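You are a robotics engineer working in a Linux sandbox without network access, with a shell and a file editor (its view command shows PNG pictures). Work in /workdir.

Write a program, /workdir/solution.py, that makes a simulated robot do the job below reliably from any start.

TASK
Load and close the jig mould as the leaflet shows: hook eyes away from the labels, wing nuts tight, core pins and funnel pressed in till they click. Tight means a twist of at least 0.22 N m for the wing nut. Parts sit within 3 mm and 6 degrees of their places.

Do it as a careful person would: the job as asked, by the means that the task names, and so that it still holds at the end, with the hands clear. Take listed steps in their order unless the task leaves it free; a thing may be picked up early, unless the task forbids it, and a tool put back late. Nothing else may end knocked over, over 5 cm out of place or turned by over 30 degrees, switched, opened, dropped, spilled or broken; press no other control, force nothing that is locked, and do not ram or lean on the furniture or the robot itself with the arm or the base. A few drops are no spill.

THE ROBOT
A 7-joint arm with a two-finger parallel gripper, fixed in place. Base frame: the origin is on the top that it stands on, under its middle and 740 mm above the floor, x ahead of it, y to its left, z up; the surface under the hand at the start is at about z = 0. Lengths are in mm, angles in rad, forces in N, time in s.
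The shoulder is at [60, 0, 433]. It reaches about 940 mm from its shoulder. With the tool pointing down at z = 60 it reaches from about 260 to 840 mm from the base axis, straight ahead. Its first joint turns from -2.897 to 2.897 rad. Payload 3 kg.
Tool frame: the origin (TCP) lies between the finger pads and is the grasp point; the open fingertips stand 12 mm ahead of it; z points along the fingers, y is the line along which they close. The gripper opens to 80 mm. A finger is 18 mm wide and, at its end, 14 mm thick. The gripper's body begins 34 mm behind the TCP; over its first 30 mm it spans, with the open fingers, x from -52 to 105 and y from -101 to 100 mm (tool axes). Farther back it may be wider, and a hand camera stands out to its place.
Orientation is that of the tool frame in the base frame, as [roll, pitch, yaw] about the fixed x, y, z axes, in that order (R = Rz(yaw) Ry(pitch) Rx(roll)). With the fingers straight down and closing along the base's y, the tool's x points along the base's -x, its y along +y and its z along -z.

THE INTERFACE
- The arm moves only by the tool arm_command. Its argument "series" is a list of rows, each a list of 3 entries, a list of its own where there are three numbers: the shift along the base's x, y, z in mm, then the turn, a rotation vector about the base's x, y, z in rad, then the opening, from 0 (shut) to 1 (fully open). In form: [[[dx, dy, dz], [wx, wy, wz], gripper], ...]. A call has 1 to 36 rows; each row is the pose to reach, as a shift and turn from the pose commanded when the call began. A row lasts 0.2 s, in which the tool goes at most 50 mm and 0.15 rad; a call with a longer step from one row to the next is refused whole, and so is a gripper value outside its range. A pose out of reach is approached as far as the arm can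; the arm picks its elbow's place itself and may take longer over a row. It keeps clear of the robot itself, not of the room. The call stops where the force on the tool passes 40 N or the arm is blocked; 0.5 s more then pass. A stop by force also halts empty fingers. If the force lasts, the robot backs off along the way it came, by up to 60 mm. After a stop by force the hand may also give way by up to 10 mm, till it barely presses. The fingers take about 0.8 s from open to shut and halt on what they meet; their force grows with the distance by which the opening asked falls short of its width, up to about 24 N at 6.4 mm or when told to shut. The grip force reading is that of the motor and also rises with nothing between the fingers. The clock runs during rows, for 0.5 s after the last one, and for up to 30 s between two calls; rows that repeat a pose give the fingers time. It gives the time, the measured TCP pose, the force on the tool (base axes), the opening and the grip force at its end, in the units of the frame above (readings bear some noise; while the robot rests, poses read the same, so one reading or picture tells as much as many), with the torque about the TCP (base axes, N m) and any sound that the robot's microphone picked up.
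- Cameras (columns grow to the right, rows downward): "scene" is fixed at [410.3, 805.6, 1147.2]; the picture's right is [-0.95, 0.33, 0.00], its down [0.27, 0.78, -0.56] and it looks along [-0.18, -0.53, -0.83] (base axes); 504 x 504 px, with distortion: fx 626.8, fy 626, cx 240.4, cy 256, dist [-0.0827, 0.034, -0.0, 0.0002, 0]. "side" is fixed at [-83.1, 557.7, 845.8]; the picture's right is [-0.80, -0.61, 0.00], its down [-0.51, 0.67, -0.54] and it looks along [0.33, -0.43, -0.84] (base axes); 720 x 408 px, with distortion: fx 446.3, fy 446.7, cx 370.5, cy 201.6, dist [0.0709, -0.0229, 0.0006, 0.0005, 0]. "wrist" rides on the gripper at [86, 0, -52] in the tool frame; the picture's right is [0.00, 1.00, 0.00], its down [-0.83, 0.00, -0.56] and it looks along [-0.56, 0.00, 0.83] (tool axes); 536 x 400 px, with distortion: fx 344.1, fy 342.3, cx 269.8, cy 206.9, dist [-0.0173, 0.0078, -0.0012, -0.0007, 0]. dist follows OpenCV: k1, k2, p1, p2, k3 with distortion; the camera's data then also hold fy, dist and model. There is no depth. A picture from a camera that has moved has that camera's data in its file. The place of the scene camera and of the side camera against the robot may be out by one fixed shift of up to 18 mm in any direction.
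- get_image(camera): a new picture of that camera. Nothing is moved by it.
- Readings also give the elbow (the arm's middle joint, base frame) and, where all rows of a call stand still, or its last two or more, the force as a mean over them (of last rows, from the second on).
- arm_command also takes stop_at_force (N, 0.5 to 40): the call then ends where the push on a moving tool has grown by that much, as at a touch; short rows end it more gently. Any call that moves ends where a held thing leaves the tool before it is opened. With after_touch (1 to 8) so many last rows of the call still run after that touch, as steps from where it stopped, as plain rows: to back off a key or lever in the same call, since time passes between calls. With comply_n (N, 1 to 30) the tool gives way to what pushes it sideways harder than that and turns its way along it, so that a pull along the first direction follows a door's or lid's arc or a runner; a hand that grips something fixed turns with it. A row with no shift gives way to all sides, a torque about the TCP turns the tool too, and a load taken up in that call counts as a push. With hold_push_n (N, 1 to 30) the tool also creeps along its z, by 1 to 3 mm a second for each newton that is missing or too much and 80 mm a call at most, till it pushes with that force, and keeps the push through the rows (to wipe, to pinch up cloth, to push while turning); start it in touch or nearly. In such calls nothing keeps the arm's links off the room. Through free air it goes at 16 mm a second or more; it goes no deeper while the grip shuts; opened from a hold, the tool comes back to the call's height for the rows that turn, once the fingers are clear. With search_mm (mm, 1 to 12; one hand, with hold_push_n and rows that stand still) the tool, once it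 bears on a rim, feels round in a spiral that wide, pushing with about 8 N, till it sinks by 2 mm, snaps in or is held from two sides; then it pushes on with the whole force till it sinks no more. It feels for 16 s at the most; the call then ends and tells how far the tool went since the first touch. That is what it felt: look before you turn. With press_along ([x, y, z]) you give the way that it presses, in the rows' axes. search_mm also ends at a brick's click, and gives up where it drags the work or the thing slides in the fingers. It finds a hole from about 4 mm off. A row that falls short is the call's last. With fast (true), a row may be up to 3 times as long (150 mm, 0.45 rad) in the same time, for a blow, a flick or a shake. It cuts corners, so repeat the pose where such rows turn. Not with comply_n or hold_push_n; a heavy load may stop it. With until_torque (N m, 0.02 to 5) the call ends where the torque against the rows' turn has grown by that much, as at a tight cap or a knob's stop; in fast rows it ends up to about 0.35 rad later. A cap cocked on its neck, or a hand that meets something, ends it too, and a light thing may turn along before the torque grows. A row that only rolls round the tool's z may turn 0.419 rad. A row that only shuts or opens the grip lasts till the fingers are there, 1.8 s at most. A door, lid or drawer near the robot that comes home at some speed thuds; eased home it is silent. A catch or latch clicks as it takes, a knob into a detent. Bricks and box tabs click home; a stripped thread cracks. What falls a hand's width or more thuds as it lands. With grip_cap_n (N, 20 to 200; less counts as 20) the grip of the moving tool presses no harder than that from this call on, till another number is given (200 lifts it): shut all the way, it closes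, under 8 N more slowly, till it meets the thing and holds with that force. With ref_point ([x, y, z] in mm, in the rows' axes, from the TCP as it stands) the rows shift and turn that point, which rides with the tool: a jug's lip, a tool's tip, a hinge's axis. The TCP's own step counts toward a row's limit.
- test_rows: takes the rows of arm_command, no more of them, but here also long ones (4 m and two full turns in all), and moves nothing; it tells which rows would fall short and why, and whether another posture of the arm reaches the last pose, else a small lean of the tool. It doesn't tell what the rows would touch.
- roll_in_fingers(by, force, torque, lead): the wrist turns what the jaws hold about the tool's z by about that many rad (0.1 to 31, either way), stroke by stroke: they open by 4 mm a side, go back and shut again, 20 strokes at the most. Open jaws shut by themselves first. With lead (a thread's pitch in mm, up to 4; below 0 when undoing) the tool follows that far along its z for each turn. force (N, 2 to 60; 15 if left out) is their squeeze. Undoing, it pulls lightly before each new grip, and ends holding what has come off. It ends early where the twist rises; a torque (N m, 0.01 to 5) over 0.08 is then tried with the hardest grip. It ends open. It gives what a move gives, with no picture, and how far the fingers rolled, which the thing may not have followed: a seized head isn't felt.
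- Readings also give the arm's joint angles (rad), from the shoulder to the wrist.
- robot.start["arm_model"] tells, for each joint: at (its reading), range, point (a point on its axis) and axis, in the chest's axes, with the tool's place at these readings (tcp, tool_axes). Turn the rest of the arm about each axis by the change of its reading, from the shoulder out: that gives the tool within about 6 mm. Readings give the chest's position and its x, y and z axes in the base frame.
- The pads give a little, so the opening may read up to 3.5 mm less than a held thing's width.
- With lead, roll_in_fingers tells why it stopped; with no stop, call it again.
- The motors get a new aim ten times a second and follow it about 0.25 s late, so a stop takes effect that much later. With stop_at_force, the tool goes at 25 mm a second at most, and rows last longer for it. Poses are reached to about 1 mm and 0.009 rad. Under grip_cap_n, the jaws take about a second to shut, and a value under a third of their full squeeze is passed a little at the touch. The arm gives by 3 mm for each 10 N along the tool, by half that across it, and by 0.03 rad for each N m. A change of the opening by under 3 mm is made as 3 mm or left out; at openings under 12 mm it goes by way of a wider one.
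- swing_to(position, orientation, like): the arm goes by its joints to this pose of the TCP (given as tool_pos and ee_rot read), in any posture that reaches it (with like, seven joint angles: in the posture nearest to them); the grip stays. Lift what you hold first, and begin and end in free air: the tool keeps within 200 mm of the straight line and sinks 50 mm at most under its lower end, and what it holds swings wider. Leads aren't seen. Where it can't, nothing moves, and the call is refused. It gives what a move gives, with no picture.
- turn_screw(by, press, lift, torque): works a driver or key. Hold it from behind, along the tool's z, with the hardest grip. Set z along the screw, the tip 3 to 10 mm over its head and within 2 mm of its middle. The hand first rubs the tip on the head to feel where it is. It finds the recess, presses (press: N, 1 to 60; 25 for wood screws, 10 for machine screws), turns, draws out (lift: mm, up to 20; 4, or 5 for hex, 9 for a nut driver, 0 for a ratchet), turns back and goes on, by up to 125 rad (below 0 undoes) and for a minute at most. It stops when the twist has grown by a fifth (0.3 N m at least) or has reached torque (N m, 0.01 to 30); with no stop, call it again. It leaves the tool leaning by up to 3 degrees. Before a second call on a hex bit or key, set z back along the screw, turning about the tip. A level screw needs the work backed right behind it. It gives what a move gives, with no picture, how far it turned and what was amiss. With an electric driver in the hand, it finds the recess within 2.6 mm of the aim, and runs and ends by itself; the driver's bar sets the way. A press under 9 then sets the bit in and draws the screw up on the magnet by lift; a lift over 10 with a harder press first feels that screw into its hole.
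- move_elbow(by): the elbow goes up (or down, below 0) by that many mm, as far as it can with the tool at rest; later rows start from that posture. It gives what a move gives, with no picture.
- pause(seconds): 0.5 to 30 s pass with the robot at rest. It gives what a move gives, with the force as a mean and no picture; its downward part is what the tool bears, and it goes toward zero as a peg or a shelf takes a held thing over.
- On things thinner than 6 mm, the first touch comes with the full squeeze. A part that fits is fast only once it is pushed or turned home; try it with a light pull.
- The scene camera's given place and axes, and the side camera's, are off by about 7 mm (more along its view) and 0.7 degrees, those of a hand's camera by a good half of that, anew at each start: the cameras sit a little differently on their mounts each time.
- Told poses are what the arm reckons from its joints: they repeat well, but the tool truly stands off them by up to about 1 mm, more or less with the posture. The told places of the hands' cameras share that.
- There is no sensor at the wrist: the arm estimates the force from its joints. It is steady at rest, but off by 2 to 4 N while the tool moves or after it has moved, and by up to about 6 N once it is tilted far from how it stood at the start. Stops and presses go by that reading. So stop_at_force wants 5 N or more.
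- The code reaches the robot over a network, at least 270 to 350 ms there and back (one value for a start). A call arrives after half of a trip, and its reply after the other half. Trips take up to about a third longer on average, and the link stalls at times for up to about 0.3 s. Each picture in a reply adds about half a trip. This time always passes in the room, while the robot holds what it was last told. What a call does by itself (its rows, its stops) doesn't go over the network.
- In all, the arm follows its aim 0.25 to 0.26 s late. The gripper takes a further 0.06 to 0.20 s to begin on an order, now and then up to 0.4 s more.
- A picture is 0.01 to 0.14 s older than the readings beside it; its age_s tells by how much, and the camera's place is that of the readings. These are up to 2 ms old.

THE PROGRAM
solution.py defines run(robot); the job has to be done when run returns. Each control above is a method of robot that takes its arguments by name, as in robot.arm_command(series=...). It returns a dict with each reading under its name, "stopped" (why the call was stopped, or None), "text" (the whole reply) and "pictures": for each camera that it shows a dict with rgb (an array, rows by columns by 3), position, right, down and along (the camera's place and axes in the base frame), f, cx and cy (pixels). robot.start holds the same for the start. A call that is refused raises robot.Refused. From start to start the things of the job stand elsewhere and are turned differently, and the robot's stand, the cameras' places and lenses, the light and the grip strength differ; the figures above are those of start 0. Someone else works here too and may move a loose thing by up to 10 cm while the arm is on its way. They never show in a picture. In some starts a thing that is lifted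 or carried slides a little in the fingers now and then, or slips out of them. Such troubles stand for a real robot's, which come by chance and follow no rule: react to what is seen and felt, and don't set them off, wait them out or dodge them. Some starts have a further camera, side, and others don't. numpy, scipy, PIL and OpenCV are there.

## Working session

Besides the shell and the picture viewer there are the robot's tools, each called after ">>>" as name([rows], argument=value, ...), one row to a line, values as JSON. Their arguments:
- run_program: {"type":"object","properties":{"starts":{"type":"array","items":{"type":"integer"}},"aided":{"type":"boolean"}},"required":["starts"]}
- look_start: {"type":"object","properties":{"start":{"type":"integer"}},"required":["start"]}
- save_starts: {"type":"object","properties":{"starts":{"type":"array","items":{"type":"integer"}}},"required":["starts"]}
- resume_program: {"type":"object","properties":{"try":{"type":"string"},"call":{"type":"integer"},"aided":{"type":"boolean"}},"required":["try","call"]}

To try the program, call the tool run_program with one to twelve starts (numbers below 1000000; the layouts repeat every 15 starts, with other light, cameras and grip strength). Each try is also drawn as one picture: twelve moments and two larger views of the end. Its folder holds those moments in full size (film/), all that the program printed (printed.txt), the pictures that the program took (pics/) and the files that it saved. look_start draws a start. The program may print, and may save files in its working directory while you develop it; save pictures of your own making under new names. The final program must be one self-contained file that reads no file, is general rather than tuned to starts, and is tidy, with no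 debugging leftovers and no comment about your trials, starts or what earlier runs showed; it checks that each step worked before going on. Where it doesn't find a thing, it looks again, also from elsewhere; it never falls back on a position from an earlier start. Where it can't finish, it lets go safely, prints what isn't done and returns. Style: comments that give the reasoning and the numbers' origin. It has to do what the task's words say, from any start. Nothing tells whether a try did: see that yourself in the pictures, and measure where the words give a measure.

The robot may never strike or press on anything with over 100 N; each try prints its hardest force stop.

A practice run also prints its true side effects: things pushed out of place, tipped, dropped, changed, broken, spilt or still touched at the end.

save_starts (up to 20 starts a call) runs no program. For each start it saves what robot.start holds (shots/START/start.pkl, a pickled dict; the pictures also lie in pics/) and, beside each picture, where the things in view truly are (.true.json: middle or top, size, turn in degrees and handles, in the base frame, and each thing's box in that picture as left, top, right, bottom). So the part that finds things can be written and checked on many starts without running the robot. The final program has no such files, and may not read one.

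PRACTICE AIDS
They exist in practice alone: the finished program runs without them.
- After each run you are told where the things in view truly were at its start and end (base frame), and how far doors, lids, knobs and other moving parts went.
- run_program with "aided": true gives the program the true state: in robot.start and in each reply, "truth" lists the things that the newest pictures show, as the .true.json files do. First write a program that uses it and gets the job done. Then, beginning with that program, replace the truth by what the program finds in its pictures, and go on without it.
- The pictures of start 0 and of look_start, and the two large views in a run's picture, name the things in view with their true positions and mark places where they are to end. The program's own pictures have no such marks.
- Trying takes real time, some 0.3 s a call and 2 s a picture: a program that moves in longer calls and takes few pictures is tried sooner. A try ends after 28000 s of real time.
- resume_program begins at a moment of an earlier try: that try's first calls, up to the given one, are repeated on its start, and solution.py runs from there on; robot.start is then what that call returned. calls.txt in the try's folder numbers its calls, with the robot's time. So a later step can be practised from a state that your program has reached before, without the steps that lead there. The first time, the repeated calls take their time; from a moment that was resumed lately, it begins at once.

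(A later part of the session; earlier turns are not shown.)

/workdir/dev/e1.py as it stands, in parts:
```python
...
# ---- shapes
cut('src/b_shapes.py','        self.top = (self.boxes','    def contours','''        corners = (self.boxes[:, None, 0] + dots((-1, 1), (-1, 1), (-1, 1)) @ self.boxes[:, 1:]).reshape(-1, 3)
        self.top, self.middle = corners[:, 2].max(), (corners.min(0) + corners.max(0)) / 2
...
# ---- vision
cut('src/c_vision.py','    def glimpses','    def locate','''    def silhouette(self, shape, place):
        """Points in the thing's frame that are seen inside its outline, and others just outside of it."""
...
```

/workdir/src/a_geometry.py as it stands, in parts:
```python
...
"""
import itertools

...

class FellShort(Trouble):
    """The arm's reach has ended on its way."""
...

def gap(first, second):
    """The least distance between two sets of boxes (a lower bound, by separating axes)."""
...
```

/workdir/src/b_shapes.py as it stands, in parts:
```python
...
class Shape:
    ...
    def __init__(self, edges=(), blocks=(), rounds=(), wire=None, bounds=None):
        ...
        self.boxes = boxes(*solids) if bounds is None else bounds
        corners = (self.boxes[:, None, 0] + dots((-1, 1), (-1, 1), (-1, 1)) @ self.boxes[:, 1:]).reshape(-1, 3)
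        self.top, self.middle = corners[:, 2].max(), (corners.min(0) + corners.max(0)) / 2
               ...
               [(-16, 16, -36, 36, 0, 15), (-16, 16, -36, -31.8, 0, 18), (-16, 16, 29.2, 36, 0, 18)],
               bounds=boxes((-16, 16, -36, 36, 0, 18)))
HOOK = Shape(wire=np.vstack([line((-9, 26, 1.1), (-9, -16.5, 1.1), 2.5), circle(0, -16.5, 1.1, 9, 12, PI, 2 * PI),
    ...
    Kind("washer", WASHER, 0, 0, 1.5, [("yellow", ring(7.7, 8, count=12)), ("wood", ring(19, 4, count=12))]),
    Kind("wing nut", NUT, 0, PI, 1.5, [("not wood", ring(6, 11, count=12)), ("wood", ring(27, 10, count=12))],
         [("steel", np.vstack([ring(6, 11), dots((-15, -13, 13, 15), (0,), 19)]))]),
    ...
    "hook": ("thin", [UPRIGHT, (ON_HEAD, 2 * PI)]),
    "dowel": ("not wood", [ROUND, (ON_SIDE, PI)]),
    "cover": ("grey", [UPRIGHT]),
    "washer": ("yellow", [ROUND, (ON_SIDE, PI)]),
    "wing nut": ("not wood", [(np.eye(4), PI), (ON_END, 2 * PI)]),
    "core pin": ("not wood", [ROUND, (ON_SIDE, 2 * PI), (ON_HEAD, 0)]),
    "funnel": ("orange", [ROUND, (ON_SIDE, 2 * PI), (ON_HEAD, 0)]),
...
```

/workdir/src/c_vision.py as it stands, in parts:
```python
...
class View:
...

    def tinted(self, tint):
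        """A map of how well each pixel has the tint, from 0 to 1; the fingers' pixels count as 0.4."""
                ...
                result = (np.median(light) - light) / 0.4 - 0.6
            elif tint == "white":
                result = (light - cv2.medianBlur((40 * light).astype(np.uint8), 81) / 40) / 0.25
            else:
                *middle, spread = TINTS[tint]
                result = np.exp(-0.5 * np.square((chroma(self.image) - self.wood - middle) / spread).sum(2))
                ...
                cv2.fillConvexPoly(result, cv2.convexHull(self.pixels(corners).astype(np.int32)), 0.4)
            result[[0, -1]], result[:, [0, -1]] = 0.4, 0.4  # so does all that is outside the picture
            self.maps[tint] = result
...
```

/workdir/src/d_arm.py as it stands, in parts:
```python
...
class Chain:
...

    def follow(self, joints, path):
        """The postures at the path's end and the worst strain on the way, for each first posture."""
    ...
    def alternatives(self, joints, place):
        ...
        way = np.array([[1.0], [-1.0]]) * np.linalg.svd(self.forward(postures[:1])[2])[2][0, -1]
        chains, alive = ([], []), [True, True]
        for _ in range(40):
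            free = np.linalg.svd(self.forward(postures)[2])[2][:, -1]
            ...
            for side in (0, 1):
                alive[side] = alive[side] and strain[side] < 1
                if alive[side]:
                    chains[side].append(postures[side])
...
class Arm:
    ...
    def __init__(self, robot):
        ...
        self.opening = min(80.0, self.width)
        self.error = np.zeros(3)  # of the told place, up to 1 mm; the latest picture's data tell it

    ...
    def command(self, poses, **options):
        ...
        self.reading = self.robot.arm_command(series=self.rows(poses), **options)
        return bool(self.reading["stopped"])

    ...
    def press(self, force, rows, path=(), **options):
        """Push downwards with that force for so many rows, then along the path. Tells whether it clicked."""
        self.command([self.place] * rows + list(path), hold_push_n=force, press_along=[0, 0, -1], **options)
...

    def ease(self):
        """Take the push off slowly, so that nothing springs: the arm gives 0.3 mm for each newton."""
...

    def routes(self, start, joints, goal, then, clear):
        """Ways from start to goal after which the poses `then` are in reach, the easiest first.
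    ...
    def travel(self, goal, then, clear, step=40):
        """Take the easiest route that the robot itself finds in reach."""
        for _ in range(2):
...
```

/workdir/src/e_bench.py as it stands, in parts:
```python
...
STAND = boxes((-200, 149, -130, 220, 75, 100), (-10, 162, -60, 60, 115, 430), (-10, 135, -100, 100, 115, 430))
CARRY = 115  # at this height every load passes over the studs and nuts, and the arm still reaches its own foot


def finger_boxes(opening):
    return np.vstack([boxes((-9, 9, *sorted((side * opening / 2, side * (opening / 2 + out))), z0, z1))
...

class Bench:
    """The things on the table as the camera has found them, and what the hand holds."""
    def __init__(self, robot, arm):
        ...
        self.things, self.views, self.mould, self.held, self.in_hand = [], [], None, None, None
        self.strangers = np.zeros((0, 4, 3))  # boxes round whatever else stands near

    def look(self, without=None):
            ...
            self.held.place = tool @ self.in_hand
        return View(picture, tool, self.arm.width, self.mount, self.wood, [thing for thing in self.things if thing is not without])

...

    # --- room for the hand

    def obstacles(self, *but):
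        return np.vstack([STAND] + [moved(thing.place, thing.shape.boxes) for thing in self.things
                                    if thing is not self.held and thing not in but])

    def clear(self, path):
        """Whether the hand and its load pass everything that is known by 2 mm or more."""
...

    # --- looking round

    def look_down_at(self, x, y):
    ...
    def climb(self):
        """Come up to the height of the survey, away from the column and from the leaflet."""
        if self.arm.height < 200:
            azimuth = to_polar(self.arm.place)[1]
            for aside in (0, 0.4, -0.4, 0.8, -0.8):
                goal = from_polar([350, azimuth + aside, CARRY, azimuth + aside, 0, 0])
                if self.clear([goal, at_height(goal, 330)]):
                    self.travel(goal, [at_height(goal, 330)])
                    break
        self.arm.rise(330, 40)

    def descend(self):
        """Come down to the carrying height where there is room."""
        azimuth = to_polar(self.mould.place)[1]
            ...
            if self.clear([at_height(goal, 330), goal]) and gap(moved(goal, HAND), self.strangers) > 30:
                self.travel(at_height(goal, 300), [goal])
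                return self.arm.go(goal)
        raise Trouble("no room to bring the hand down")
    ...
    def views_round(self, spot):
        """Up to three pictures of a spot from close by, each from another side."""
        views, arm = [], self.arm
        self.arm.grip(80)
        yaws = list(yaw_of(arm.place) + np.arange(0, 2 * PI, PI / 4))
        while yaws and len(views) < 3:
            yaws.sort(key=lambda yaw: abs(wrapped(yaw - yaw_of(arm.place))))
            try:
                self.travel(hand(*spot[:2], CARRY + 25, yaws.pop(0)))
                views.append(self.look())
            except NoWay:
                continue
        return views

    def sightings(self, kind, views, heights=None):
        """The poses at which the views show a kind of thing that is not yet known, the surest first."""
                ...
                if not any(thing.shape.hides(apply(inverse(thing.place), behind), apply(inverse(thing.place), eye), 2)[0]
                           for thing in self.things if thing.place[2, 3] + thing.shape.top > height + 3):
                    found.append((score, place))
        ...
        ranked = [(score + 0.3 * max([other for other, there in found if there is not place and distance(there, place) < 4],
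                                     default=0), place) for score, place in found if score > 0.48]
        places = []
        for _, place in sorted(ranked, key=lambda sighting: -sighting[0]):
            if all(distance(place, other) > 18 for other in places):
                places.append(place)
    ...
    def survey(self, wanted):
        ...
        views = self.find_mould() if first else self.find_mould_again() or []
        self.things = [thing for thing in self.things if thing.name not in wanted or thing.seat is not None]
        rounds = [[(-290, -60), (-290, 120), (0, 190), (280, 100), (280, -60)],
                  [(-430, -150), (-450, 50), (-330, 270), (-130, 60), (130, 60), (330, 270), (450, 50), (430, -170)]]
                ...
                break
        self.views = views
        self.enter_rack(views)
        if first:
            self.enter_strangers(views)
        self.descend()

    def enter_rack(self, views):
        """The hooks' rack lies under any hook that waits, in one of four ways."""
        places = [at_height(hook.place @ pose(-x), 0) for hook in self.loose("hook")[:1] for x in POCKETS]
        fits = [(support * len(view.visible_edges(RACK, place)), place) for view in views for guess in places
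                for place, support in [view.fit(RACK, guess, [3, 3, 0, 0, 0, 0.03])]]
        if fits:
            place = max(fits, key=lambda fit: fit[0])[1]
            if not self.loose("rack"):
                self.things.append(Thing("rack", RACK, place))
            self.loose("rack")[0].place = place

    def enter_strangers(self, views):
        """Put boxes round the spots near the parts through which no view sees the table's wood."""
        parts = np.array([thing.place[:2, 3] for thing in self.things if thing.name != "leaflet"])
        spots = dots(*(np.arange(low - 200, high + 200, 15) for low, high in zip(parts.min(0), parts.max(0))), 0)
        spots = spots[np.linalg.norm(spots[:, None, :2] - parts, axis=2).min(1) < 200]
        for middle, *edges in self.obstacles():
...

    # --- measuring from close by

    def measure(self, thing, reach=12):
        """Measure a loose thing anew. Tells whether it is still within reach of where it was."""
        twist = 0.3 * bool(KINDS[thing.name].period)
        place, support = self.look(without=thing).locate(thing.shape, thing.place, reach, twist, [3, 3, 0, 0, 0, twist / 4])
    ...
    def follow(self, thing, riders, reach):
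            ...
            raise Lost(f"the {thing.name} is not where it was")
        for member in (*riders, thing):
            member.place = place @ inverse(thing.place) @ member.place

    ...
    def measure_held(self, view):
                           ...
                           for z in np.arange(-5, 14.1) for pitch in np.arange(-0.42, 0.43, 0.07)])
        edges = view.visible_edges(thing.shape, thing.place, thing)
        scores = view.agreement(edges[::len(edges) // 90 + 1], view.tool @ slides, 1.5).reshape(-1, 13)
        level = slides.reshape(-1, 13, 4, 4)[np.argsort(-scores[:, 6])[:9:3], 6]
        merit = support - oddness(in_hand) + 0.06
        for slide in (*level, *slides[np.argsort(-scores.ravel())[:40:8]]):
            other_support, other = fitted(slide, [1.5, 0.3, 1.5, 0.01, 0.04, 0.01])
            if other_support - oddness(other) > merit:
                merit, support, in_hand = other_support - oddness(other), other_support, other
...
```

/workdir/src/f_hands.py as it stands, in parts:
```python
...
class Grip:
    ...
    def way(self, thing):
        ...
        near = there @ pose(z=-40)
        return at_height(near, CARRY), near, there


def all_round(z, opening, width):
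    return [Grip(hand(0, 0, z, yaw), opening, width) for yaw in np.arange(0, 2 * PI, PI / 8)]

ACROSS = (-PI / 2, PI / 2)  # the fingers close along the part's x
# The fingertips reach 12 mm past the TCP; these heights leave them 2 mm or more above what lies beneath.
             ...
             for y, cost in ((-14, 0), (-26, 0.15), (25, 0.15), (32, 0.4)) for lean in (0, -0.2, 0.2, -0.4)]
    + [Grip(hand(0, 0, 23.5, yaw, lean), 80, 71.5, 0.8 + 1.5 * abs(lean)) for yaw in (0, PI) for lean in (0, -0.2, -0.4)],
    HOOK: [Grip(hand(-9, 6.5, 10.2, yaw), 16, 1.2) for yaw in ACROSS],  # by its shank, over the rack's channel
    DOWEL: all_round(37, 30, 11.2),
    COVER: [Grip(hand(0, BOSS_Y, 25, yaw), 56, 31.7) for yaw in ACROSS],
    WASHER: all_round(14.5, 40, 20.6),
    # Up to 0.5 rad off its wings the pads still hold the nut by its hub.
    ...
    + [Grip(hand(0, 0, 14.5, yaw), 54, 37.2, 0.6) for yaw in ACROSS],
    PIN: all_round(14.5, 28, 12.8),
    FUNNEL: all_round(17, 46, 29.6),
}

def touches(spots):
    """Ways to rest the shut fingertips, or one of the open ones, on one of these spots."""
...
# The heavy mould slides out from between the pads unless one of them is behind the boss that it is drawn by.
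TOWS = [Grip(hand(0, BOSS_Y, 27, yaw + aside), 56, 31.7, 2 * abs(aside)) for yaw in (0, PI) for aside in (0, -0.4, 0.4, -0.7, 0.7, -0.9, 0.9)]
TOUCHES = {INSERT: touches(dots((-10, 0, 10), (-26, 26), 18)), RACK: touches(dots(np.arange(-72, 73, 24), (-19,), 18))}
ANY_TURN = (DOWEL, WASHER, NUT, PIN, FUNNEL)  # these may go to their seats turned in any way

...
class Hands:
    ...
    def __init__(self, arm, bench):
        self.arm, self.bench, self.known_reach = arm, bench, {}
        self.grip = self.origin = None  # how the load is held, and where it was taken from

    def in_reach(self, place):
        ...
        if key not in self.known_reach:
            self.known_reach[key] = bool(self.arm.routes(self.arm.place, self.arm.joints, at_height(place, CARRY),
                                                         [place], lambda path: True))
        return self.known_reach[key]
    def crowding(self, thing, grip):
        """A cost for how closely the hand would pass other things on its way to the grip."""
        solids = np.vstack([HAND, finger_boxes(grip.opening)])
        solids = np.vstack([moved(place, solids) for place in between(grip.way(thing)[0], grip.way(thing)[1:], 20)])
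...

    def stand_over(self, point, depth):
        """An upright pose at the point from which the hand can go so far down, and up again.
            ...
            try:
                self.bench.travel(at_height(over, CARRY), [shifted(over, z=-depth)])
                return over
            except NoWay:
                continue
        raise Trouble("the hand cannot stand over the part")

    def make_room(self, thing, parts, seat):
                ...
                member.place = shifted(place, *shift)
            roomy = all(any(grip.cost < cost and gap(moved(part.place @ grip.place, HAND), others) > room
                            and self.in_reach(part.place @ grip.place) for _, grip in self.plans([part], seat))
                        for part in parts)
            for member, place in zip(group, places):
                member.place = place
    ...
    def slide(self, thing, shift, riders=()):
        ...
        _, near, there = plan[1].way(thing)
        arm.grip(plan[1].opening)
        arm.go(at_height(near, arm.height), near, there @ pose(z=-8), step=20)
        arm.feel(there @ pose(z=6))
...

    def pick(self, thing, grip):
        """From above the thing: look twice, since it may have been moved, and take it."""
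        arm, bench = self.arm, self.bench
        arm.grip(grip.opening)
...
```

View /workdir/view/m1.png

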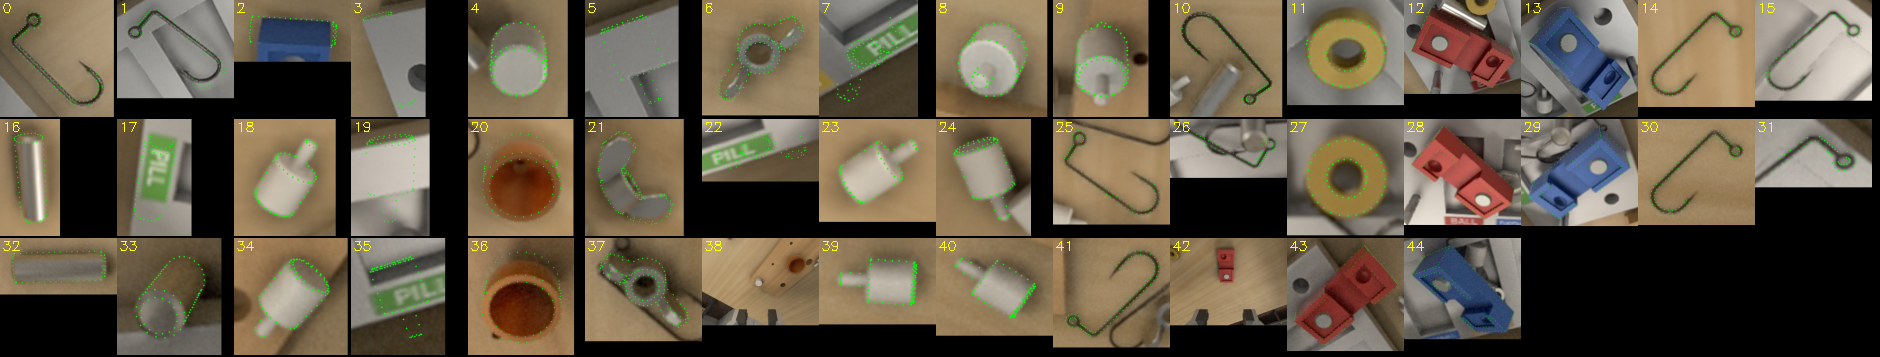

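```bash
cd /workdir/dev; cat > e2.py <<'E'
from ed import *
A,B,C,D,E_,F,G=['src/'+n for n in ('a_geometry.py','b_shapes.py','c_vision.py','d_arm.py','e_bench.py','f_hands.py','g_job.py')]
sub(A,'class FellShort(Trouble):','class FellShort(NoWay):')
sub(A,'def gap(first','''def corners_of(solids):
    """The eight corners of each box."""
    return solids[:, None, 0] + np.array(list(itertools.product((-1, 1), repeat=3))) @ solids[:, 1:]


def lowest(place, solids):
    return corners_of(moved(place, solids))[..., 2].min()


def gap(first''')
# ---- shapes
sub(B,"(self.boxes[:, None, 0] + dots((-1, 1), (-1, 1), (-1, 1)) @ self.boxes[:, 1:]).reshape(-1, 3)","corners_of(self.boxes).reshape(-1, 3)")
sub(B,"bounds=boxes((-16, 16, -36, 36, 0, 18)))","bounds=boxes((-16, 16, -36, -3, 0, 18), (-16, 16, 15, 36, 0, 18), (-16, 16, -36, 36, 0, 9)))")
sub(B,'''0, 6)))


SLOPE''','''0, 6)))
HOLDER = Shape(blocks=[(-94, 94, -50, 50, 0, 15)])  # a little less than the block that the pins, dowels and funnel wait in
SLOPE''')
for n in ('"dowel": ("','"wing nut": ("','"core pin": ("'): sub(B,n+'not wood',n+'pale')
# ---- vision
sub(C,'''            elif tint == "white":''','''            elif tint == "pale":  # white or steel; where known things stand, it tells nothing
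                result = self.tinted("not wood") * self.nearness(*TINTS["steel"][:2], 0.3)
                for thing in self.things:
                    self.paint(result, thing.place, thing.shape.boxes, 0.35)
            elif tint == "white":''')
cut(C,'''                *middle, spread = TINTS[tint]''','''            result[[0, -1]]''','''                result = self.nearness(*TINTS[tint])
            result = np.clip(result, 0, 1).astype(np.float32)
            self.paint(result, self.tool, fingers(self.opening).boxes, 0.4)
''')
sub(C,'''    def tinted(self, tint):''','''    def nearness(self, red, blue, spread):
        return np.exp(-0.5 * np.square((chroma(self.image) - self.wood - (red, blue)) / spread).sum(2))

    def paint(self, image, place, solids, value):
        for corners in corners_of(moved(place, solids)):
            if ((corners - self.camera[:3, 3]) @ self.camera[:3, 2]).min() > 10:
                cv2.fillConvexPoly(image, cv2.convexHull(self.pixels(corners).astype(np.int32)), value)

    def tinted(self, tint):''')
# ---- arm
sub(D,'''        chains, alive = ([], []), [True, True]''','''        chains, alive = ([], []), [True, True]
        limit = max(1, self.follow(joints, [place])[1][0])''')
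sub(D,"strain[side] < 1\n","strain[side] < limit\n")
sub(D,'''        self.error = np.zeros(3)''','''        self.clicked = False  # whether the microphone has heard something snap in
        self.error = np.zeros(3)''')
sub(D,'''        return bool(self.reading["stopped"])''','''        self.clicked |= any(sound in self.reading["text"].partition("heard")[2] for sound in ("snap", "click"))
        return bool(self.reading["stopped"])''')
cut(D,'''        """Push downwards with''','''    def ease''','''        """Push downwards with that force for so many rows, then along the path."""
        self.command([self.place] * rows + list(path), hold_push_n=force, press_along=[0, 0, -1], **options)

''')
sub(D,'''    def routes(self''','''    def relax(self):
        """With a joint at its end, take an easier posture at the same tool pose."""
        def strain(postures):
            return self.chain.follow(postures, [self.place])[1][0]

        if strain(self.joints) > 0.85:
            swings = [chain[:k + 1] for chain in self.chain.alternatives(self.joints, self.place) for k in range(len(chain))]
            self.swing(min(swings, key=lambda swing: strain(swing[-1]) + 0.02 * len(swing), default=[]))

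    def routes(self''')
cut(D,'''        """Take the easiest route''',None,'''        """Take the easiest route that the robot itself finds in reach; plan anew if it ends in a poor posture."""
        for _ in range(3):
            self.relax()
            routes = self.routes(self.place, self.joints, goal, then, clear)[:6]
            route = next((route for route in routes if self.reaches(route[1] + ([] if route[2] else route[3] + list(then)))), None)
            if route is None:
                break
            _, first, swing, second, _ = route
            try:
                self.go(*first, step=step)
                self.swing(swing)
                if not swing or self.reaches(second + list(then)):
                    self.go(*second, step=step)
                    if not then or self.reaches(then):
                        return
            except FellShort:
                continue
        raise NoWay("no way to that pose")


''')
# ---- bench
sub(E_,'''CARRY = 115''','''TABLE = boxes((-2e3, 2e3, -2e3, 2e3, -50, 0))
CARRY = 115''')
cut(E_,'def finger_boxes','class Bench','''def finger_boxes(opening, tip=12):
    return np.vstack([boxes((-9, 9, *sorted((side * opening / 2, side * (opening / 2 + out))), z0, z1))
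                      for side in (-1, 1) for out, z0, z1 in ((14.5, -6, tip), (20, -16, -6), (27, -34, -16))])


def raised(place):
    """The tool pose at the carrying height, or higher where it leans so that the camera hangs low."""
    return at_height(place, max(CARRY, 90 + place[2, 3] - lowest(place, HAND)))


class Thing:
    """Something on the table. Once it is in the mould, `seat` is its pose in the mould's frame.

    A `fallen` part may lie anyhow; while it is `astray`, its place is only where it was last known.
    """

    def __init__(self, name, shape, place):
        self.name, self.shape, self.place, self.home = name, shape, place, place
        self.seat, self.fallen, self.astray = None, False, False

    @property
    def middle(self):
        return apply(self.place, self.shape.middle)


''')
sub(E_,'''        self.strangers = np.zeros''','''        self.ghosts = []  # places at which a fallen part seemed to lie, but the fingers found nothing
        self.strangers = np.zeros''')
sub(E_,"self.mount, self.wood, [thing for thing in self.things if thing is not without])","self.mount, self.wood, self.located(without))\n\n    def located(self, *but):\n        return [thing for thing in self.things if not thing.astray and thing not in but]")
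cut(E_,'''        return np.vstack([STAND] + [moved''','''    def clear''','''        return np.vstack([STAND] + [moved(thing.place, thing.shape.boxes) for thing in self.located(self.held, *but)])

''')
sub(E_,'''    # --- looking round
''','''    def free_spots(self):
        """The roomiest spots that are in easy reach and so near the things' first places that the table is known there."""
        homes = np.array([thing.home[:2, 3] for thing in self.things if thing.shape is not LEAFLET])
        solids, azimuth = np.vstack([self.obstacles(), self.strangers]), to_polar(self.mould.place)[1]
        spots = [from_polar([radius, azimuth + aside, 0, 0, 0, 0])[:2, 3] for radius in range(320, 561, 40)
                 for aside in np.arange(-1.5, 1.5, 0.1)]
        rated = [(min(130, gap(boxes((x - 1, x + 1, y - 1, y + 1, 0, 20)), solids)) - 0.03 * distance(pose(x, y), self.arm.place), x, y)
                 for x, y in spots if np.linalg.norm(homes - (x, y), axis=1).min() < 120]
        return [(x, y) for room, x, y in sorted(rated, reverse=True)[:8] if room > 40]

    # --- looking round
''')
cut(E_,'''        if self.arm.height < 200:''','''    def descend''','''        azimuth = to_polar(self.arm.place)[1]
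        for aside in (0, 0.4, -0.4, 0.8, -0.8):
            goal = from_polar([350, azimuth + aside, CARRY, azimuth + aside, 0, 0])
            if self.arm.height < 250 and self.clear([goal, at_height(goal, 330)]):
                with contextlib.suppress(NoWay):
                    self.travel(goal, [at_height(goal, 330)])
                    self.arm.go(at_height(goal, 330))
        self.arm.rise(330, 40)

''')
sub(A,'import itertools','import contextlib\nimport itertools')
sub(E_,'''                self.travel(at_height(goal, 300), [goal])
                return self.arm.go(goal)''','''                with contextlib.suppress(NoWay):
                    self.travel(at_height(goal, 300), [goal])
                    return self.arm.go(goal)''')
cut(E_,'''        views, arm = [], self.arm''','''    def sightings''','''        views, arm = [], self.arm
        radius, azimuth = to_polar(pose(*spot[:2]))[:2]
        yaws = list(yaw_of(arm.place) + np.arange(0, 2 * PI, PI / 4))
        while yaws and len(views) < 3:
            yaws.sort(key=lambda yaw: abs(wrapped(yaw - yaw_of(arm.place))))
            with contextlib.suppress(NoWay):
                self.travel(from_polar([np.clip(radius, 225, 720), azimuth, CARRY + 25, yaws.pop(0), 0, 0]))
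                views.append(self.look())
        return views

''')
sub(E_,"for thing in self.things if thing.place[2, 3] + thing.shape.top > height + 3):","for thing in self.located() if thing.place[2, 3] + thing.shape.top > height + 3):")
sub(E_,"default=0), place) for score, place in found if score > 0.48]","default=0), place) for score, place in found if score > 0.48 and to_polar(place)[0] < 880]")
sub(E_,"            if all(distance(place, other) > 18 for other in places):","            if all(distance(place, other) > 18 for other in places + [thing.place for thing in self.loose(kind.name)]):")
sub(E_,'''        self.things = [thing for thing in self.things if thing.name not in wanted or thing.seat is not None]
''','''        former = [thing for name in wanted for thing in self.loose(name) if thing.astray or not thing.fallen]
        self.things = [thing for thing in self.things if thing not in former]
''')
cut(E_,'''        self.views = views''','''    def enter_rack''','''        self.views = views
        self.enter_rack(views)
        self.enter_holder()
        # What is no longer found may have been knocked over; it is sought from close by when its turn comes.
        for thing in sorted(former, key=lambda old: -min([distance(old.place, new.place) for new in self.loose(old.name)], default=0)):
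            if len(self.loose(thing.name)) < wanted[thing.name]:
                self.things.append(thing)
                self.lose(thing)
        if first:
            self.enter_strangers(views)
        self.descend()

    def enter_holder(self):
        """The pins wait in a row along one side of their holder, the funnel on the other."""
        pins, funnels = ([thing.place[:2, 3] for thing in self.loose(name) if not thing.fallen] for name in ("core pin", "funnel"))
        if len(pins) == 4 and funnels:
            middle = np.mean(pins, 0)
            along, across = np.linalg.svd(pins - middle)[2]
            place = pose(*middle + across * np.dot(funnels[0] - middle, across) / 2, 0, np.arctan2(along[1], along[0]))
            self.things = [thing for thing in self.things if thing.shape is not HOLDER] + [Thing("holder", HOLDER, place)]

''')
sub(E_,'''for hook in self.loose("hook")[:1] for x in POCKETS]''','''for hook in hooks[:1] for x in POCKETS]''')
sub(E_,'''        places = [at_height(hook.place''','''        hooks = [hook for hook in self.loose("hook") if not hook.fallen]
        places = [at_height(hook.place''')
sub(E_,'''    # --- measuring from close by
''','''    # --- parts that have fallen

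    def lose(self, thing):
        if thing is self.held:
            thing.place, self.held = self.arm.place @ self.in_hand, None
        thing.seat, thing.fallen, thing.astray = None, True, True

    def find_again(self, thing):
        """Seek a part that has gone astray: where it was last, and round about unless it is plainly there."""
        self.arm.rise(CARRY)
        self.arm.grip(80)
        score, place = 0.3, None
        for spot in thing.middle + np.vstack([np.zeros(3), ring(135, 0, count=6)]):
            views = self.views_round(spot)
            for sighting in seek_fallen(thing.name, views, spot, 85) if len(views) > 1 else ():
                if sighting[0] > score and self.may_lie(thing, sighting[1]):
                    score, place = sighting
            if score > 0.45:
                break
        if place is None:
            raise Lost(f"the {thing.name} was not found again")
        thing.place, thing.astray = place, False

    def may_lie(self, thing, place):
        """Whether a sighting can be the part: it is no other one, and none that was tried in vain."""
        middle = apply(place, thing.shape.middle)
        for other in self.located():
            if other.shape in (thing.shape, DOWEL, PIN, NUT) and np.hypot(*(other.middle - middle)[:2]) < 6 \\
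                    and abs(other.middle - middle)[2] < other.shape.size + 2:
                return False
        # A pin on its head looks much like one that stands in a hole.
        holes = [thing.home, *(self.mould.place @ pose(x + PIN_X, PIN_Y) for x in POCKETS)]
        if thing.shape is PIN and place[2, 2] > 0.8 and all(np.hypot(*(hole - place)[:2, 3]) > 4 for hole in holes):
            return False
        return sum(np.linalg.norm(middle - ghost) < 6 for ghost in self.ghosts) < 3

    # --- measuring from close by
''')
cut(E_,'''        twist = 0.3 * bool''','''    def follow''','''        view, twist = self.look(without=thing), 0.3 * bool(KINDS[thing.name].period)
        if thing.fallen:
            score, place = refine(thing.name, thing.place, [view], [1, 1, 0, 0, 0, 1 / thing.shape.size])
            found = score > 0.25
        else:
            place, support = view.locate(thing.shape, thing.place, reach, twist, [3, 3, 0, 0, 0, twist / 4])
            found = support > 0.45
        if found:
            thing.place = place
        return found

''')
sub(E_,'''        for member in (*riders, thing):
            member.place = place @''','''        if thing.shape is RACK:  # its long rails do not show a shift along them
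            place = place @ pose(-(inverse(thing.place) @ place)[0, 3])
        for member in (*riders, thing):
            member.place = place @''')
sub(E_,'''            if other_support - oddness(other) > merit:''','''            # A slide along the line of sight hardly shows, so a better fit is no evidence of one.
            pixels = view.project(edges, view.tool @ np.array([self.in_hand, other]))[0]
            if other_support - oddness(other) > merit and np.linalg.norm(pixels[0] - pixels[1], axis=1).mean() > 3:''')
sub(E_,'''        edges = view.visible_edges(thing.shape, thing.place, thing)
''','''        edges = view.visible_edges(thing.shape, thing.place, thing)
        if len(edges) < 6:
            return 0.0
''')
E
python e2.py; cat > e3.py <<'E'
from ed import *
F,G='src/f_hands.py','src/g_job.py'
sub(F,"return at_height(near, CARRY), near, there","return raised(near), near, there")
cut(F,'def all_round','ACROSS =','''def tips_at(x, y, z, yaw, lean):
    """The tool pose that has the fingertips at that point; the more they lean, the more it is their lower corner."""
    aside = np.clip(13 * lean, -9, 9)
    return hand(x, y, z + (9 - abs(aside)) * abs(np.sin(lean)), yaw, lean) @ pose(aside, 0, -12)


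def all_round(z, opening, width):
    return [Grip(tips_at(0, 0, z, yaw, lean), opening, width, 1.5 * abs(lean))
            for yaw in np.arange(0, 2 * PI, PI / 8) for lean in LEANS]


# On the table the camera limits the lean one way, and the box on the hand's back the other.
LEANS = (0, 0.3, -0.35, 0.55, 0.84)
''')
sub(F,"DOWEL: all_round(37,","DOWEL: all_round(25,")
sub(F,"WASHER: all_round(14.5,","WASHER: all_round(2.5,")
sub(F,"PIN: all_round(14.5,","PIN: all_round(2.5,")
sub(F,"FUNNEL: all_round(17,","FUNNEL: all_round(5,")
sub(F,'''def touches(spots):''','''# Where a part that lies anyhow can be pinched: spot, closing line (None for any round its axis), opening, width.
PINCHES = {
    INSERT: [((0, y, 9), (1, 0, 0), 48, 31.5) for y in (-20, 26)] + [((0, 0, 9), (0, 1, 0), 80, 71.5)]
    + [((0, y, 9), (0, 0, 1), 34, 17.5) for y in (-26, 26)],
    HOOK: [((-9, y, 1.1), (1, 0, 0), 16, 1.2) for y in (9, 1, 16.5)],
    DOWEL: [((0, 0, 35), None, 30, 11.2)],
    COVER: [],
    WASHER: [((0, 0, 4), None, 40, 20.6)],
    NUT: [((0, 0, 14), (1, 0, 0), 54, 37.2)],
    PIN: [((0, 0, 10), None, 28, 12.8)],
    FUNNEL: [((0, 0, 13), None, 46, 29.6)],
}


def pinches(thing, leans=LEANS):
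    """Grips from above with a level closing line, however the part lies."""
    place, grips = thing.place, []
    for spot, closing, opening, width in PINCHES[thing.shape]:
        x, y, z = apply(place, spot)
        # A hook's wire is so thin that the fingertips have to go down till they touch what it lies on.
        z = z - 3.5 if thing.shape is HOOK else max(z - 8, thing.shape.foot(place) + 1.5)
        if closing:
            lines = [place[:3, :3] @ closing]
        else:
            lines = [unit(np.cross(place[:3, 2], (0, 0, 1)))] if tilt_of(place) > 0.3 else circle(0, 0, 0, 1, 8, 0, PI)[:, :3]
        grips += [Grip(inverse(place) @ tips_at(x, y, z, np.arctan2(-line[0], line[1]) + half, lean), opening, width, 0.2 + abs(lean))
                  for line in lines if abs(line[2]) < 0.4 for half in (0, PI) for lean in leans]
    return grips


def right_way_up(thing):
    """Whether it can go to its seat as it lies. A pin that lies on its side can: the hand leans one way to
    pick it up and the other to put it in."""
    return thing.place[2, 2] > (-0.4 if thing.shape in (DOWEL, PIN, FUNNEL) else 0.7)


def seating_grips(thing):
    """The grips in which a part can be put into its seat."""
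    if not right_way_up(thing):
        return []
    if thing.shape is HOOK and thing.fallen:
        return pinches(thing)
    if thing.place[2, 2] > 0.7:
        return GRIPS[thing.shape]
    return [grip for grip in pinches(thing) if grip.place[2, 2] < -0.3]


def rolling(thing):
    """Grips in which a part that is not the right way up can be rolled towards that, and by how much.

    From one end of the leans to the other is 68 degrees, and the part drops the rest of a quarter turn.
    A hook has no side to rest on, so it is tipped past the upright, with the hand high enough for that.
    """
    first, last = (0.84, -0.95) if thing.shape is HOOK else (-0.35, 0.84)
    return [grip for grip in pinches(thing, [first]) if not right_way_up(thing) and
            (thing.place @ grip.place @ turn([0, last - first, 0]) @ inverse(grip.place))[2, 2] > thing.place[2, 2] + 0.4], last - first


def touches(spots):''')
sub(F,"for aside in (0, -0.4, 0.4, -0.7, 0.7, -0.9, 0.9)]","\n        for aside in np.arange(-1.05, 1.1, 0.15)]")
sub(F,"for yaw in (0, PI) \n","for yaw in (0, PI)\n")
sub(F,"(-19,), 18))}","(-19,), 18)),\n           WASHER: touches([(0, 0, 8)])}")
sub(F,'''        self.grip = self.origin = None''','''        self.mishaps = []  # the hand's poses in grips that came to nothing
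        self.grip = self.origin = None''')
sub(F,"self.arm.joints, at_height(place, CARRY),\n                                                         [place], lambda path: True))","self.arm.joints, raised(place), [place], lambda path: True))")
cut(F,'''        solids = np.vstack([HAND, finger_boxes(grip.opening)])''','''    def stand_over''','''        # A fallen part may lie on other things, which the fingertips are then free to touch.
        solids = np.vstack([HAND, finger_boxes(grip.opening, 6.5 if thing.fallen else 12)])
        solids = np.vstack([moved(place, solids) for place in between(grip.way(thing)[0], grip.way(thing)[1:], 20)])
        room = gap(solids, self.bench.obstacles(thing))
        if room < (1.5 if thing.fallen else 2.5) or lowest(thing.place @ grip.place, HAND) < 4:
            return np.inf
        return 0.03 * max(0, 12 - room) + 0.06 * max(0, 20 - gap(solids, self.bench.strangers))

    def seat_options(self, shape, seat, grip):
        """The seat, turned in the ways that are open to the part in this grip, the easiest first."""
        seats, solids, obstacles = [seat], HAND, self.bench.obstacles()
        if shape in ANY_TURN:
            seats = [spun(seat, yaw - yaw_of(seat @ grip)) for yaw in np.arange(0, 2 * PI, PI / 6)]
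            solids = np.vstack([HAND, finger_boxes(2 * shape.rounds[0, 2] + 12, 5)])
        options = []
        for option in seats:
            there = self.bench.mould.place @ option @ grip
            way = np.vstack([moved(there, HAND), *(moved(shifted(there, z=up), solids) for up in (12, 30, 50))])
            if lowest(there, HAND) > 4 and gap(way, obstacles) > 3:
                options.append((awkwardness(there) + 0.5 * abs(np.cos(yaw_of(option @ grip))), option, there))
        return sorted(options, key=lambda option: option[0])

    def plans(self, things, seat=None, grips=None):
        """The (thing, grip) that can be picked up and, if a seat is given, put there: the best first."""
        ways = []
        for thing in things:
            for grip in seating_grips(thing) if grips is None else grips:
                there = thing.place @ grip.place
                mishaps = sum(np.abs((there - mishap)[:3] * (20, 20, 20, 1)).max() < 4 for mishap in self.mishaps)
                ways.append((grip.cost + awkwardness(there) + 0.7 * mishaps, thing, grip))
        ways.sort(key=lambda way: way[0])
        for first in range(0, len(ways), 48):  # the rest is dear to work out, so the most promising go first
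            plans = []
            for cost, thing, grip in ways[first:first + 48]:
                cost += self.crowding(thing, grip)
                if cost < np.inf:
                    options = [(0, None, None)] if seat is None else self.seat_options(thing.shape, seat, grip.place)
                    plans += [(cost + options[0][0], thing, grip, options)] if options else []
            for _, thing, grip, options in sorted(plans, key=lambda plan: plan[0]):
                if self.in_reach(thing.place @ grip.place) and any(there is None or self.in_reach(there) for _, _, there in options):
                    yield thing, grip

    def come_over(self, plans, shift=(0, 0)):
        """Go above the first of the plans that the arm can follow; None if there is none."""
        self.arm.rise(CARRY)
        for thing, grip in itertools.islice(plans, 40):
            high, near, there = grip.way(thing)
            with contextlib.suppress(NoWay):
                self.bench.travel(high, [near, there, shifted(there, *shift)])
                return thing, grip
        return None

''')
sub(F,'''            try:
                self.bench.travel(at_height(over, CARRY), [shifted(over, z=-depth)])
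                return over
            except NoWay:
                continue
''','''            with contextlib.suppress(NoWay):
                self.bench.travel(at_height(over, CARRY), [shifted(over, z=-depth)])
                return over
''')
sub(F,'''> room
                            and self.in_reach(part.place @ grip.place) for _, grip in self.plans([part], seat))
                        for part in parts)''','''> room
                            for _, grip in self.plans([part], seat, [grip for grip in GRIPS[part.shape] if grip.cost < cost]))
                        for part in parts)''')
sub(F,"any(grip.cost < cost and gap(moved(part","any(gap(moved(part")
cut(F,'''    def pick(self''','''    def lift''','''    def pick(self, thing, grip):
        """From above the thing: look twice, since it may have been moved, and take it."""
        arm, bench = self.arm, self.bench
        arm.grip(grip.opening)
        self.mishaps.append(thing.place @ grip.place)  # till the part is in its seat
        try:
            for _ in range(2):
                if not bench.measure(thing) or self.crowding(thing, grip) == np.inf:
                    raise Lost(f"the {thing.name} is not where it was")
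                _, near, there = grip.way(thing)
                if arm.height > near[2, 3] + 10:
                    arm.go(at_height(near, arm.height), near, step=25)
            self.close_on(thing, grip, near, there)
        except Lost as trouble:
            if not thing.fallen:
                raise
            bench.ghosts.append(thing.middle)
            bench.lose(thing)
            raise Trouble(trouble)
        # The pads centre and square the part across themselves; along them it stays as it lay.
        x, _, z = (inverse(arm.place) @ there)[:3, 3]
        bench.held, bench.in_hand, self.grip, self.origin = thing, pose(x, 0, z) @ inverse(grip.place), grip, thing.place
        arm.rise(arm.height + 15, step=5)  # pins and dowels are drawn out of holes
        arm.rise(CARRY)

    def close_on(self, thing, grip, near, there):
        arm = self.arm
        arm.trim(near)
        goal = shifted(arm.place, *(there - near)[:2, 3], there[2, 3] - arm.height)
        # The force reading swings in a quick move, so a stop counts only if it comes again in a slow one.
        arm.feel(goal @ pose(z=-8), step=3, force=7)
        if arm.feel(goal, step=1) and distance(arm.place, goal) > (4.5 if thing.fallen else 2):
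            arm.go(near, step=15)
            raise Lost(f"the fingers touched something on their way to the {thing.name}")
        if not max(0.3, grip.width - GIVE) < arm.grip(0) < grip.width + 2.5:
            arm.grip(grip.opening)
            arm.go(near, step=15)
            raise Lost(f"the fingers did not close on the {thing.name}")

''')
cut(F,'''    def lift''','''    def bring''','''    def holds(self):
        return self.bench.held is not None and self.arm.width > max(0.3, self.grip.width - 2 * GIVE)

    def check_hold(self, view):
        thing = self.bench.held
        if not self.holds() or self.bench.measure_held(view) < 0.3:
            raise Trouble(f"the {thing.name} is no longer in the fingers as it was")

''')
sub(F,"ANY_TURN =","GIVE = 3.7  # by so much the pads' give may lessen the reading of a width\nANY_TURN =")
sub(F,'''            try:
                bench.travel(at_height(there, CARRY), [there])
                break
            except NoWay:
                continue
        else:''','''            with contextlib.suppress(NoWay):
                bench.travel(raised(there), [there])
                break
        else:''')
sub(F,'''            if not bench.measure_mould(view) and bench.held.shape is not COVER:''','''            # A camera that looks nearly level cannot measure the mould, and the cover may hide it.
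            if view.camera[2, 2] < -0.5 and not bench.measure_mould(view) and bench.held.shape is not COVER:''')
cut(F,'''    def holds(self):
        return self.bench.held is not None and self.arm.width > self.grip.width / 2''','''    def draw_mould''','''    def set_down(self, place):
        """Set the load down in that pose, which may be in a hole of the holder."""
        arm, bench, thing = self.arm, self.bench, self.bench.held
        there = place @ inverse(bench.in_hand)
        bench.travel(raised(there), [there])
        arm.go(shifted(there, z=16), step=20)
        arm.trim(shifted(there, z=16))
        arm.lower(there[2, 3] - 2, step=1.2)
        if thing.shape in (DOWEL, PIN, FUNNEL) and not thing.fallen and arm.height > there[2, 3] + 4:
            arm.press(10, 5, search_mm=4)
        thing.place, bench.held = place, None
        arm.grip(self.grip.opening)
        arm.go(arm.place @ pose(z=-40), step=15)
        if thing.fallen or not bench.measure(thing, 5):
            bench.lose(thing)

    def put_back(self):
        """Take the load back to where it was; a part that had fallen goes to a free spot instead."""
        arm, bench = self.arm, self.bench
        arm.ease()
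        arm.rise(arm.height + 15, step=5)
        arm.rise(CARRY)
        bench.measure_held(bench.look())
        if not bench.held.fallen:
            with contextlib.suppress(NoWay):
                return self.set_down(self.origin)
        self.set_aside(0, lambda: True)

    def set_aside(self, roll, will_do):
        """Set the load down on a free spot as it lay, but rolled by so much, and if possible so that `will_do` holds."""
        bench, thing = self.bench, self.bench.held
        thing.fallen = True
        tool = self.origin @ self.grip.place @ turn([0, roll, 0])
        height = tool[2, 3] - min(thing.shape.foot(tool @ bench.in_hand), lowest(tool, finger_boxes(0)), lowest(tool, HAND) - 7)
        others = np.vstack([bench.obstacles(), bench.strangers])
        tools = [spun(shifted(tool, *np.array((x, y, height)) - tool[:3, 3]), yaw) for x, y in bench.free_spots()
                 for yaw in np.arange(0, 2 * PI, PI / 4)]
        # Room on both sides of the spot leaves the choice from which of them to take the part up again.
        rooms = [min(gap(moved(spun(there, half), HAND), others) for half in (0, PI)) for there in tools]
        tools = [there for _, there in sorted(zip(rooms, tools), key=lambda way: awkwardness(way[1]) - 0.02 * min(way[0], 40))
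                 if gap(moved(there, HAND), others) > 8 and self.in_reach(there)][:24]
        for strict, there in itertools.product((True, False), tools):
            thing.place = there @ bench.in_hand
            if not strict or will_do():
                with contextlib.suppress(NoWay):
                    return self.set_down(thing.place)
        raise NoWay(f"no free spot for the {thing.name}")

    def rearrange(self, thing, seat):
        """Roll a part over, or else move it to where it is better to get at. Tells whether there was a way to."""
        def goes_on():
            return any(self.plans([thing], seat)) or any(self.plans([thing], grips=rolling(thing)[0]))

        for grips, roll in (rolling(thing), (seating_grips(thing) + pinches(thing), 0)):
            plan = self.come_over(self.plans([thing], grips=grips))
            if plan:
                self.pick(*plan)
                self.set_aside(roll, lambda: roll or goes_on())
                return True
        return False

''')
cut(F,'''            tows = [tow for''','''            arm.grip(plan[1].opening)
            if not bench.measure_mould''','''            for shift in np.outer((1, 0.8, 0.6), shift):
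                tows = [tow for tow in TOWS if gap(moved(shifted(cover.place @ tow.place, *shift), HAND), STAND) > 3]
                plan = self.come_over(self.plans([cover], grips=tows), shift)
                if plan:
                    break
            else:
                raise NoWay("no way to the cover's boss")
''')
sub(F,'''        thing.seat, thing.place = seat, self.bench.mould.place @ seat
''','''        self.bench.seat(thing, seat)
''')
sub('src/e_bench.py','''    # --- room for the hand''','''    def seat(self, thing, seat):
        thing.seat, thing.place = seat, self.mould.place @ seat

    # --- room for the hand''')
# ---- job
sub(G,"TRIES = 5  # for each step",'''TRIES = 8  # for each step
PARTS = {"cover": 1, **{tint + " insert": 1 for tint in INSERT_TINTS},
         "funnel": 1, "core pin": 4, "wing nut": 2, "washer": 2, "hook": 4, "dowel": 2}
# How far a part is still above its seat when it begins to enter its hole, or goes onto its stud.
ENTRY = {INSERT: 8, HOOK: 3.5, DOWEL: 12, COVER: 17, WASHER: 17, NUT: 11, PIN: 9, FUNNEL: 12}''')
cut(G,'''        self.wanted = {"cover"''','''    def read_labels''','''        self.tints = None
        self.ways = {INSERT: (self.put_insert, self.settle_insert), HOOK: (self.put_hook, self.confirm),
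                     DOWEL: (self.put_dowel, self.settle_dowel), COVER: (self.put_cover, self.settle_cover),
                     WASHER: (self.put_washer, self.confirm), NUT: (self.put_nut, None),
                     PIN: (self.put_snap, self.settle_snap), FUNNEL: (self.put_snap, self.settle_snap)}

    def survey(self):
        self.arm.grip(80)
        self.bench.survey({name: count - len(self.bench.seated(name)) for name, count in PARTS.items()})

''')
cut(G,'''        """Do a step; where''','''    def inspect''','''        """Do a step. Where it goes wrong: put the load down, look round if something has moved, and begin it again."""
        trouble = None
        for _ in range(TRIES):
            try:
                if trouble:
                    print(f"Trying again: {trouble}.")
                    self.empty_hand()
                if isinstance(trouble, Lost):
                    self.survey()
                return method(*arguments)
            except (Trouble, self.arm.robot.Refused) as error:
                trouble = error
        raise Trouble(trouble)

    def empty_hand(self):
        arm, bench = self.arm, self.bench
        if bench.held:
            arm.grip(0)
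            if self.hands.holds():
                self.hands.put_back()
            else:
                bench.lose(bench.held)
        arm.ease()
        if arm.width > arm.opening + 0.3:
            arm.grip(arm.width + 6)
        arm.rise(CARRY)

    def choose(self, name, seat):
        """A part for the seat and a grip on it, with the hand above it; no grip if it has fallen into the seat."""
        bench, hands = self.bench, self.hands
        for _ in range(7):
            parts = bench.loose(name)
            if not parts:
                raise Lost(f"no {name} is in sight")
            parts = [part for part in parts if part.fallen][:1] or parts  # it may lie in the way
            first = parts[0]
            if first.astray:
                bench.find_again(first)
                if self.lies_in(first, seat):
                    return first, None
            plan = hands.come_over(hands.plans(parts, seat))
            if plan:
                return plan
            if first.shape is HOOK and not first.fallen:
                hands.make_room(bench.loose("rack")[0], parts, seat)
            elif first.shape is INSERT and not first.fallen or not hands.rearrange(first, seat):
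                if first.shape not in TOUCHES or first.shape.foot(first.place) > 2 or first.place[2, 2] < 0.95:
                    break
                hands.make_room(first, [first], seat)
        raise NoWay(f"no way to the {name}")

    def lies_in(self, thing, seat):
        """Whether a part that was let fall has found its way in, so that a push will do. That is tried twice."""
        off = inverse(self.bench.mould.place @ seat) @ thing.place
        thing.trials += 1
        return (thing.shape is not NUT and thing.trials < 3 and np.hypot(*off[:2, 3]) < 2.8 and off[2, 2] > 0.98
                and off[2, 3] < ENTRY[thing.shape] - 1.5 and (thing.shape in ANY_TURN or abs(yaw_of(off)) < 0.09))

    def install(self, name, seat):
        """Fetch a part, put it in, and settle and check it there."""
        thing, grip = self.choose(name, seat)
        put_in, settle_in = self.ways[thing.shape]
        if grip:
            self.hands.pick(thing, grip)
            self.arm.clicked, thing.trials = False, 0
        try:
            if grip:
                put_in(thing, seat)
            else:
                self.bench.seat(thing, seat)
                self.bench.travel_over(thing)
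            if settle_in:
                settle_in(thing)
        except Trouble:
            if thing.seat is not None:
                self.bench.lose(thing)
            raise
        self.hands.mishaps.clear()

    def sink(self, thing, seat):
        """Lower the load till it bears. If that is on the rim, feel for the way in."""
        arm, hands = self.arm, self.hands
        arm.lower(arm.height - hands.above(seat) - 3, 1.3)
        if hands.above(seat) > ENTRY[thing.shape] - 1.5:
            arm.press(14, 5, search_mm=3)

    def push_home(self, thing, spot, opening, force):
        """Press on a spot of a seated part with the fingertips, unless it stands on the rim. Gives how far it is proud."""
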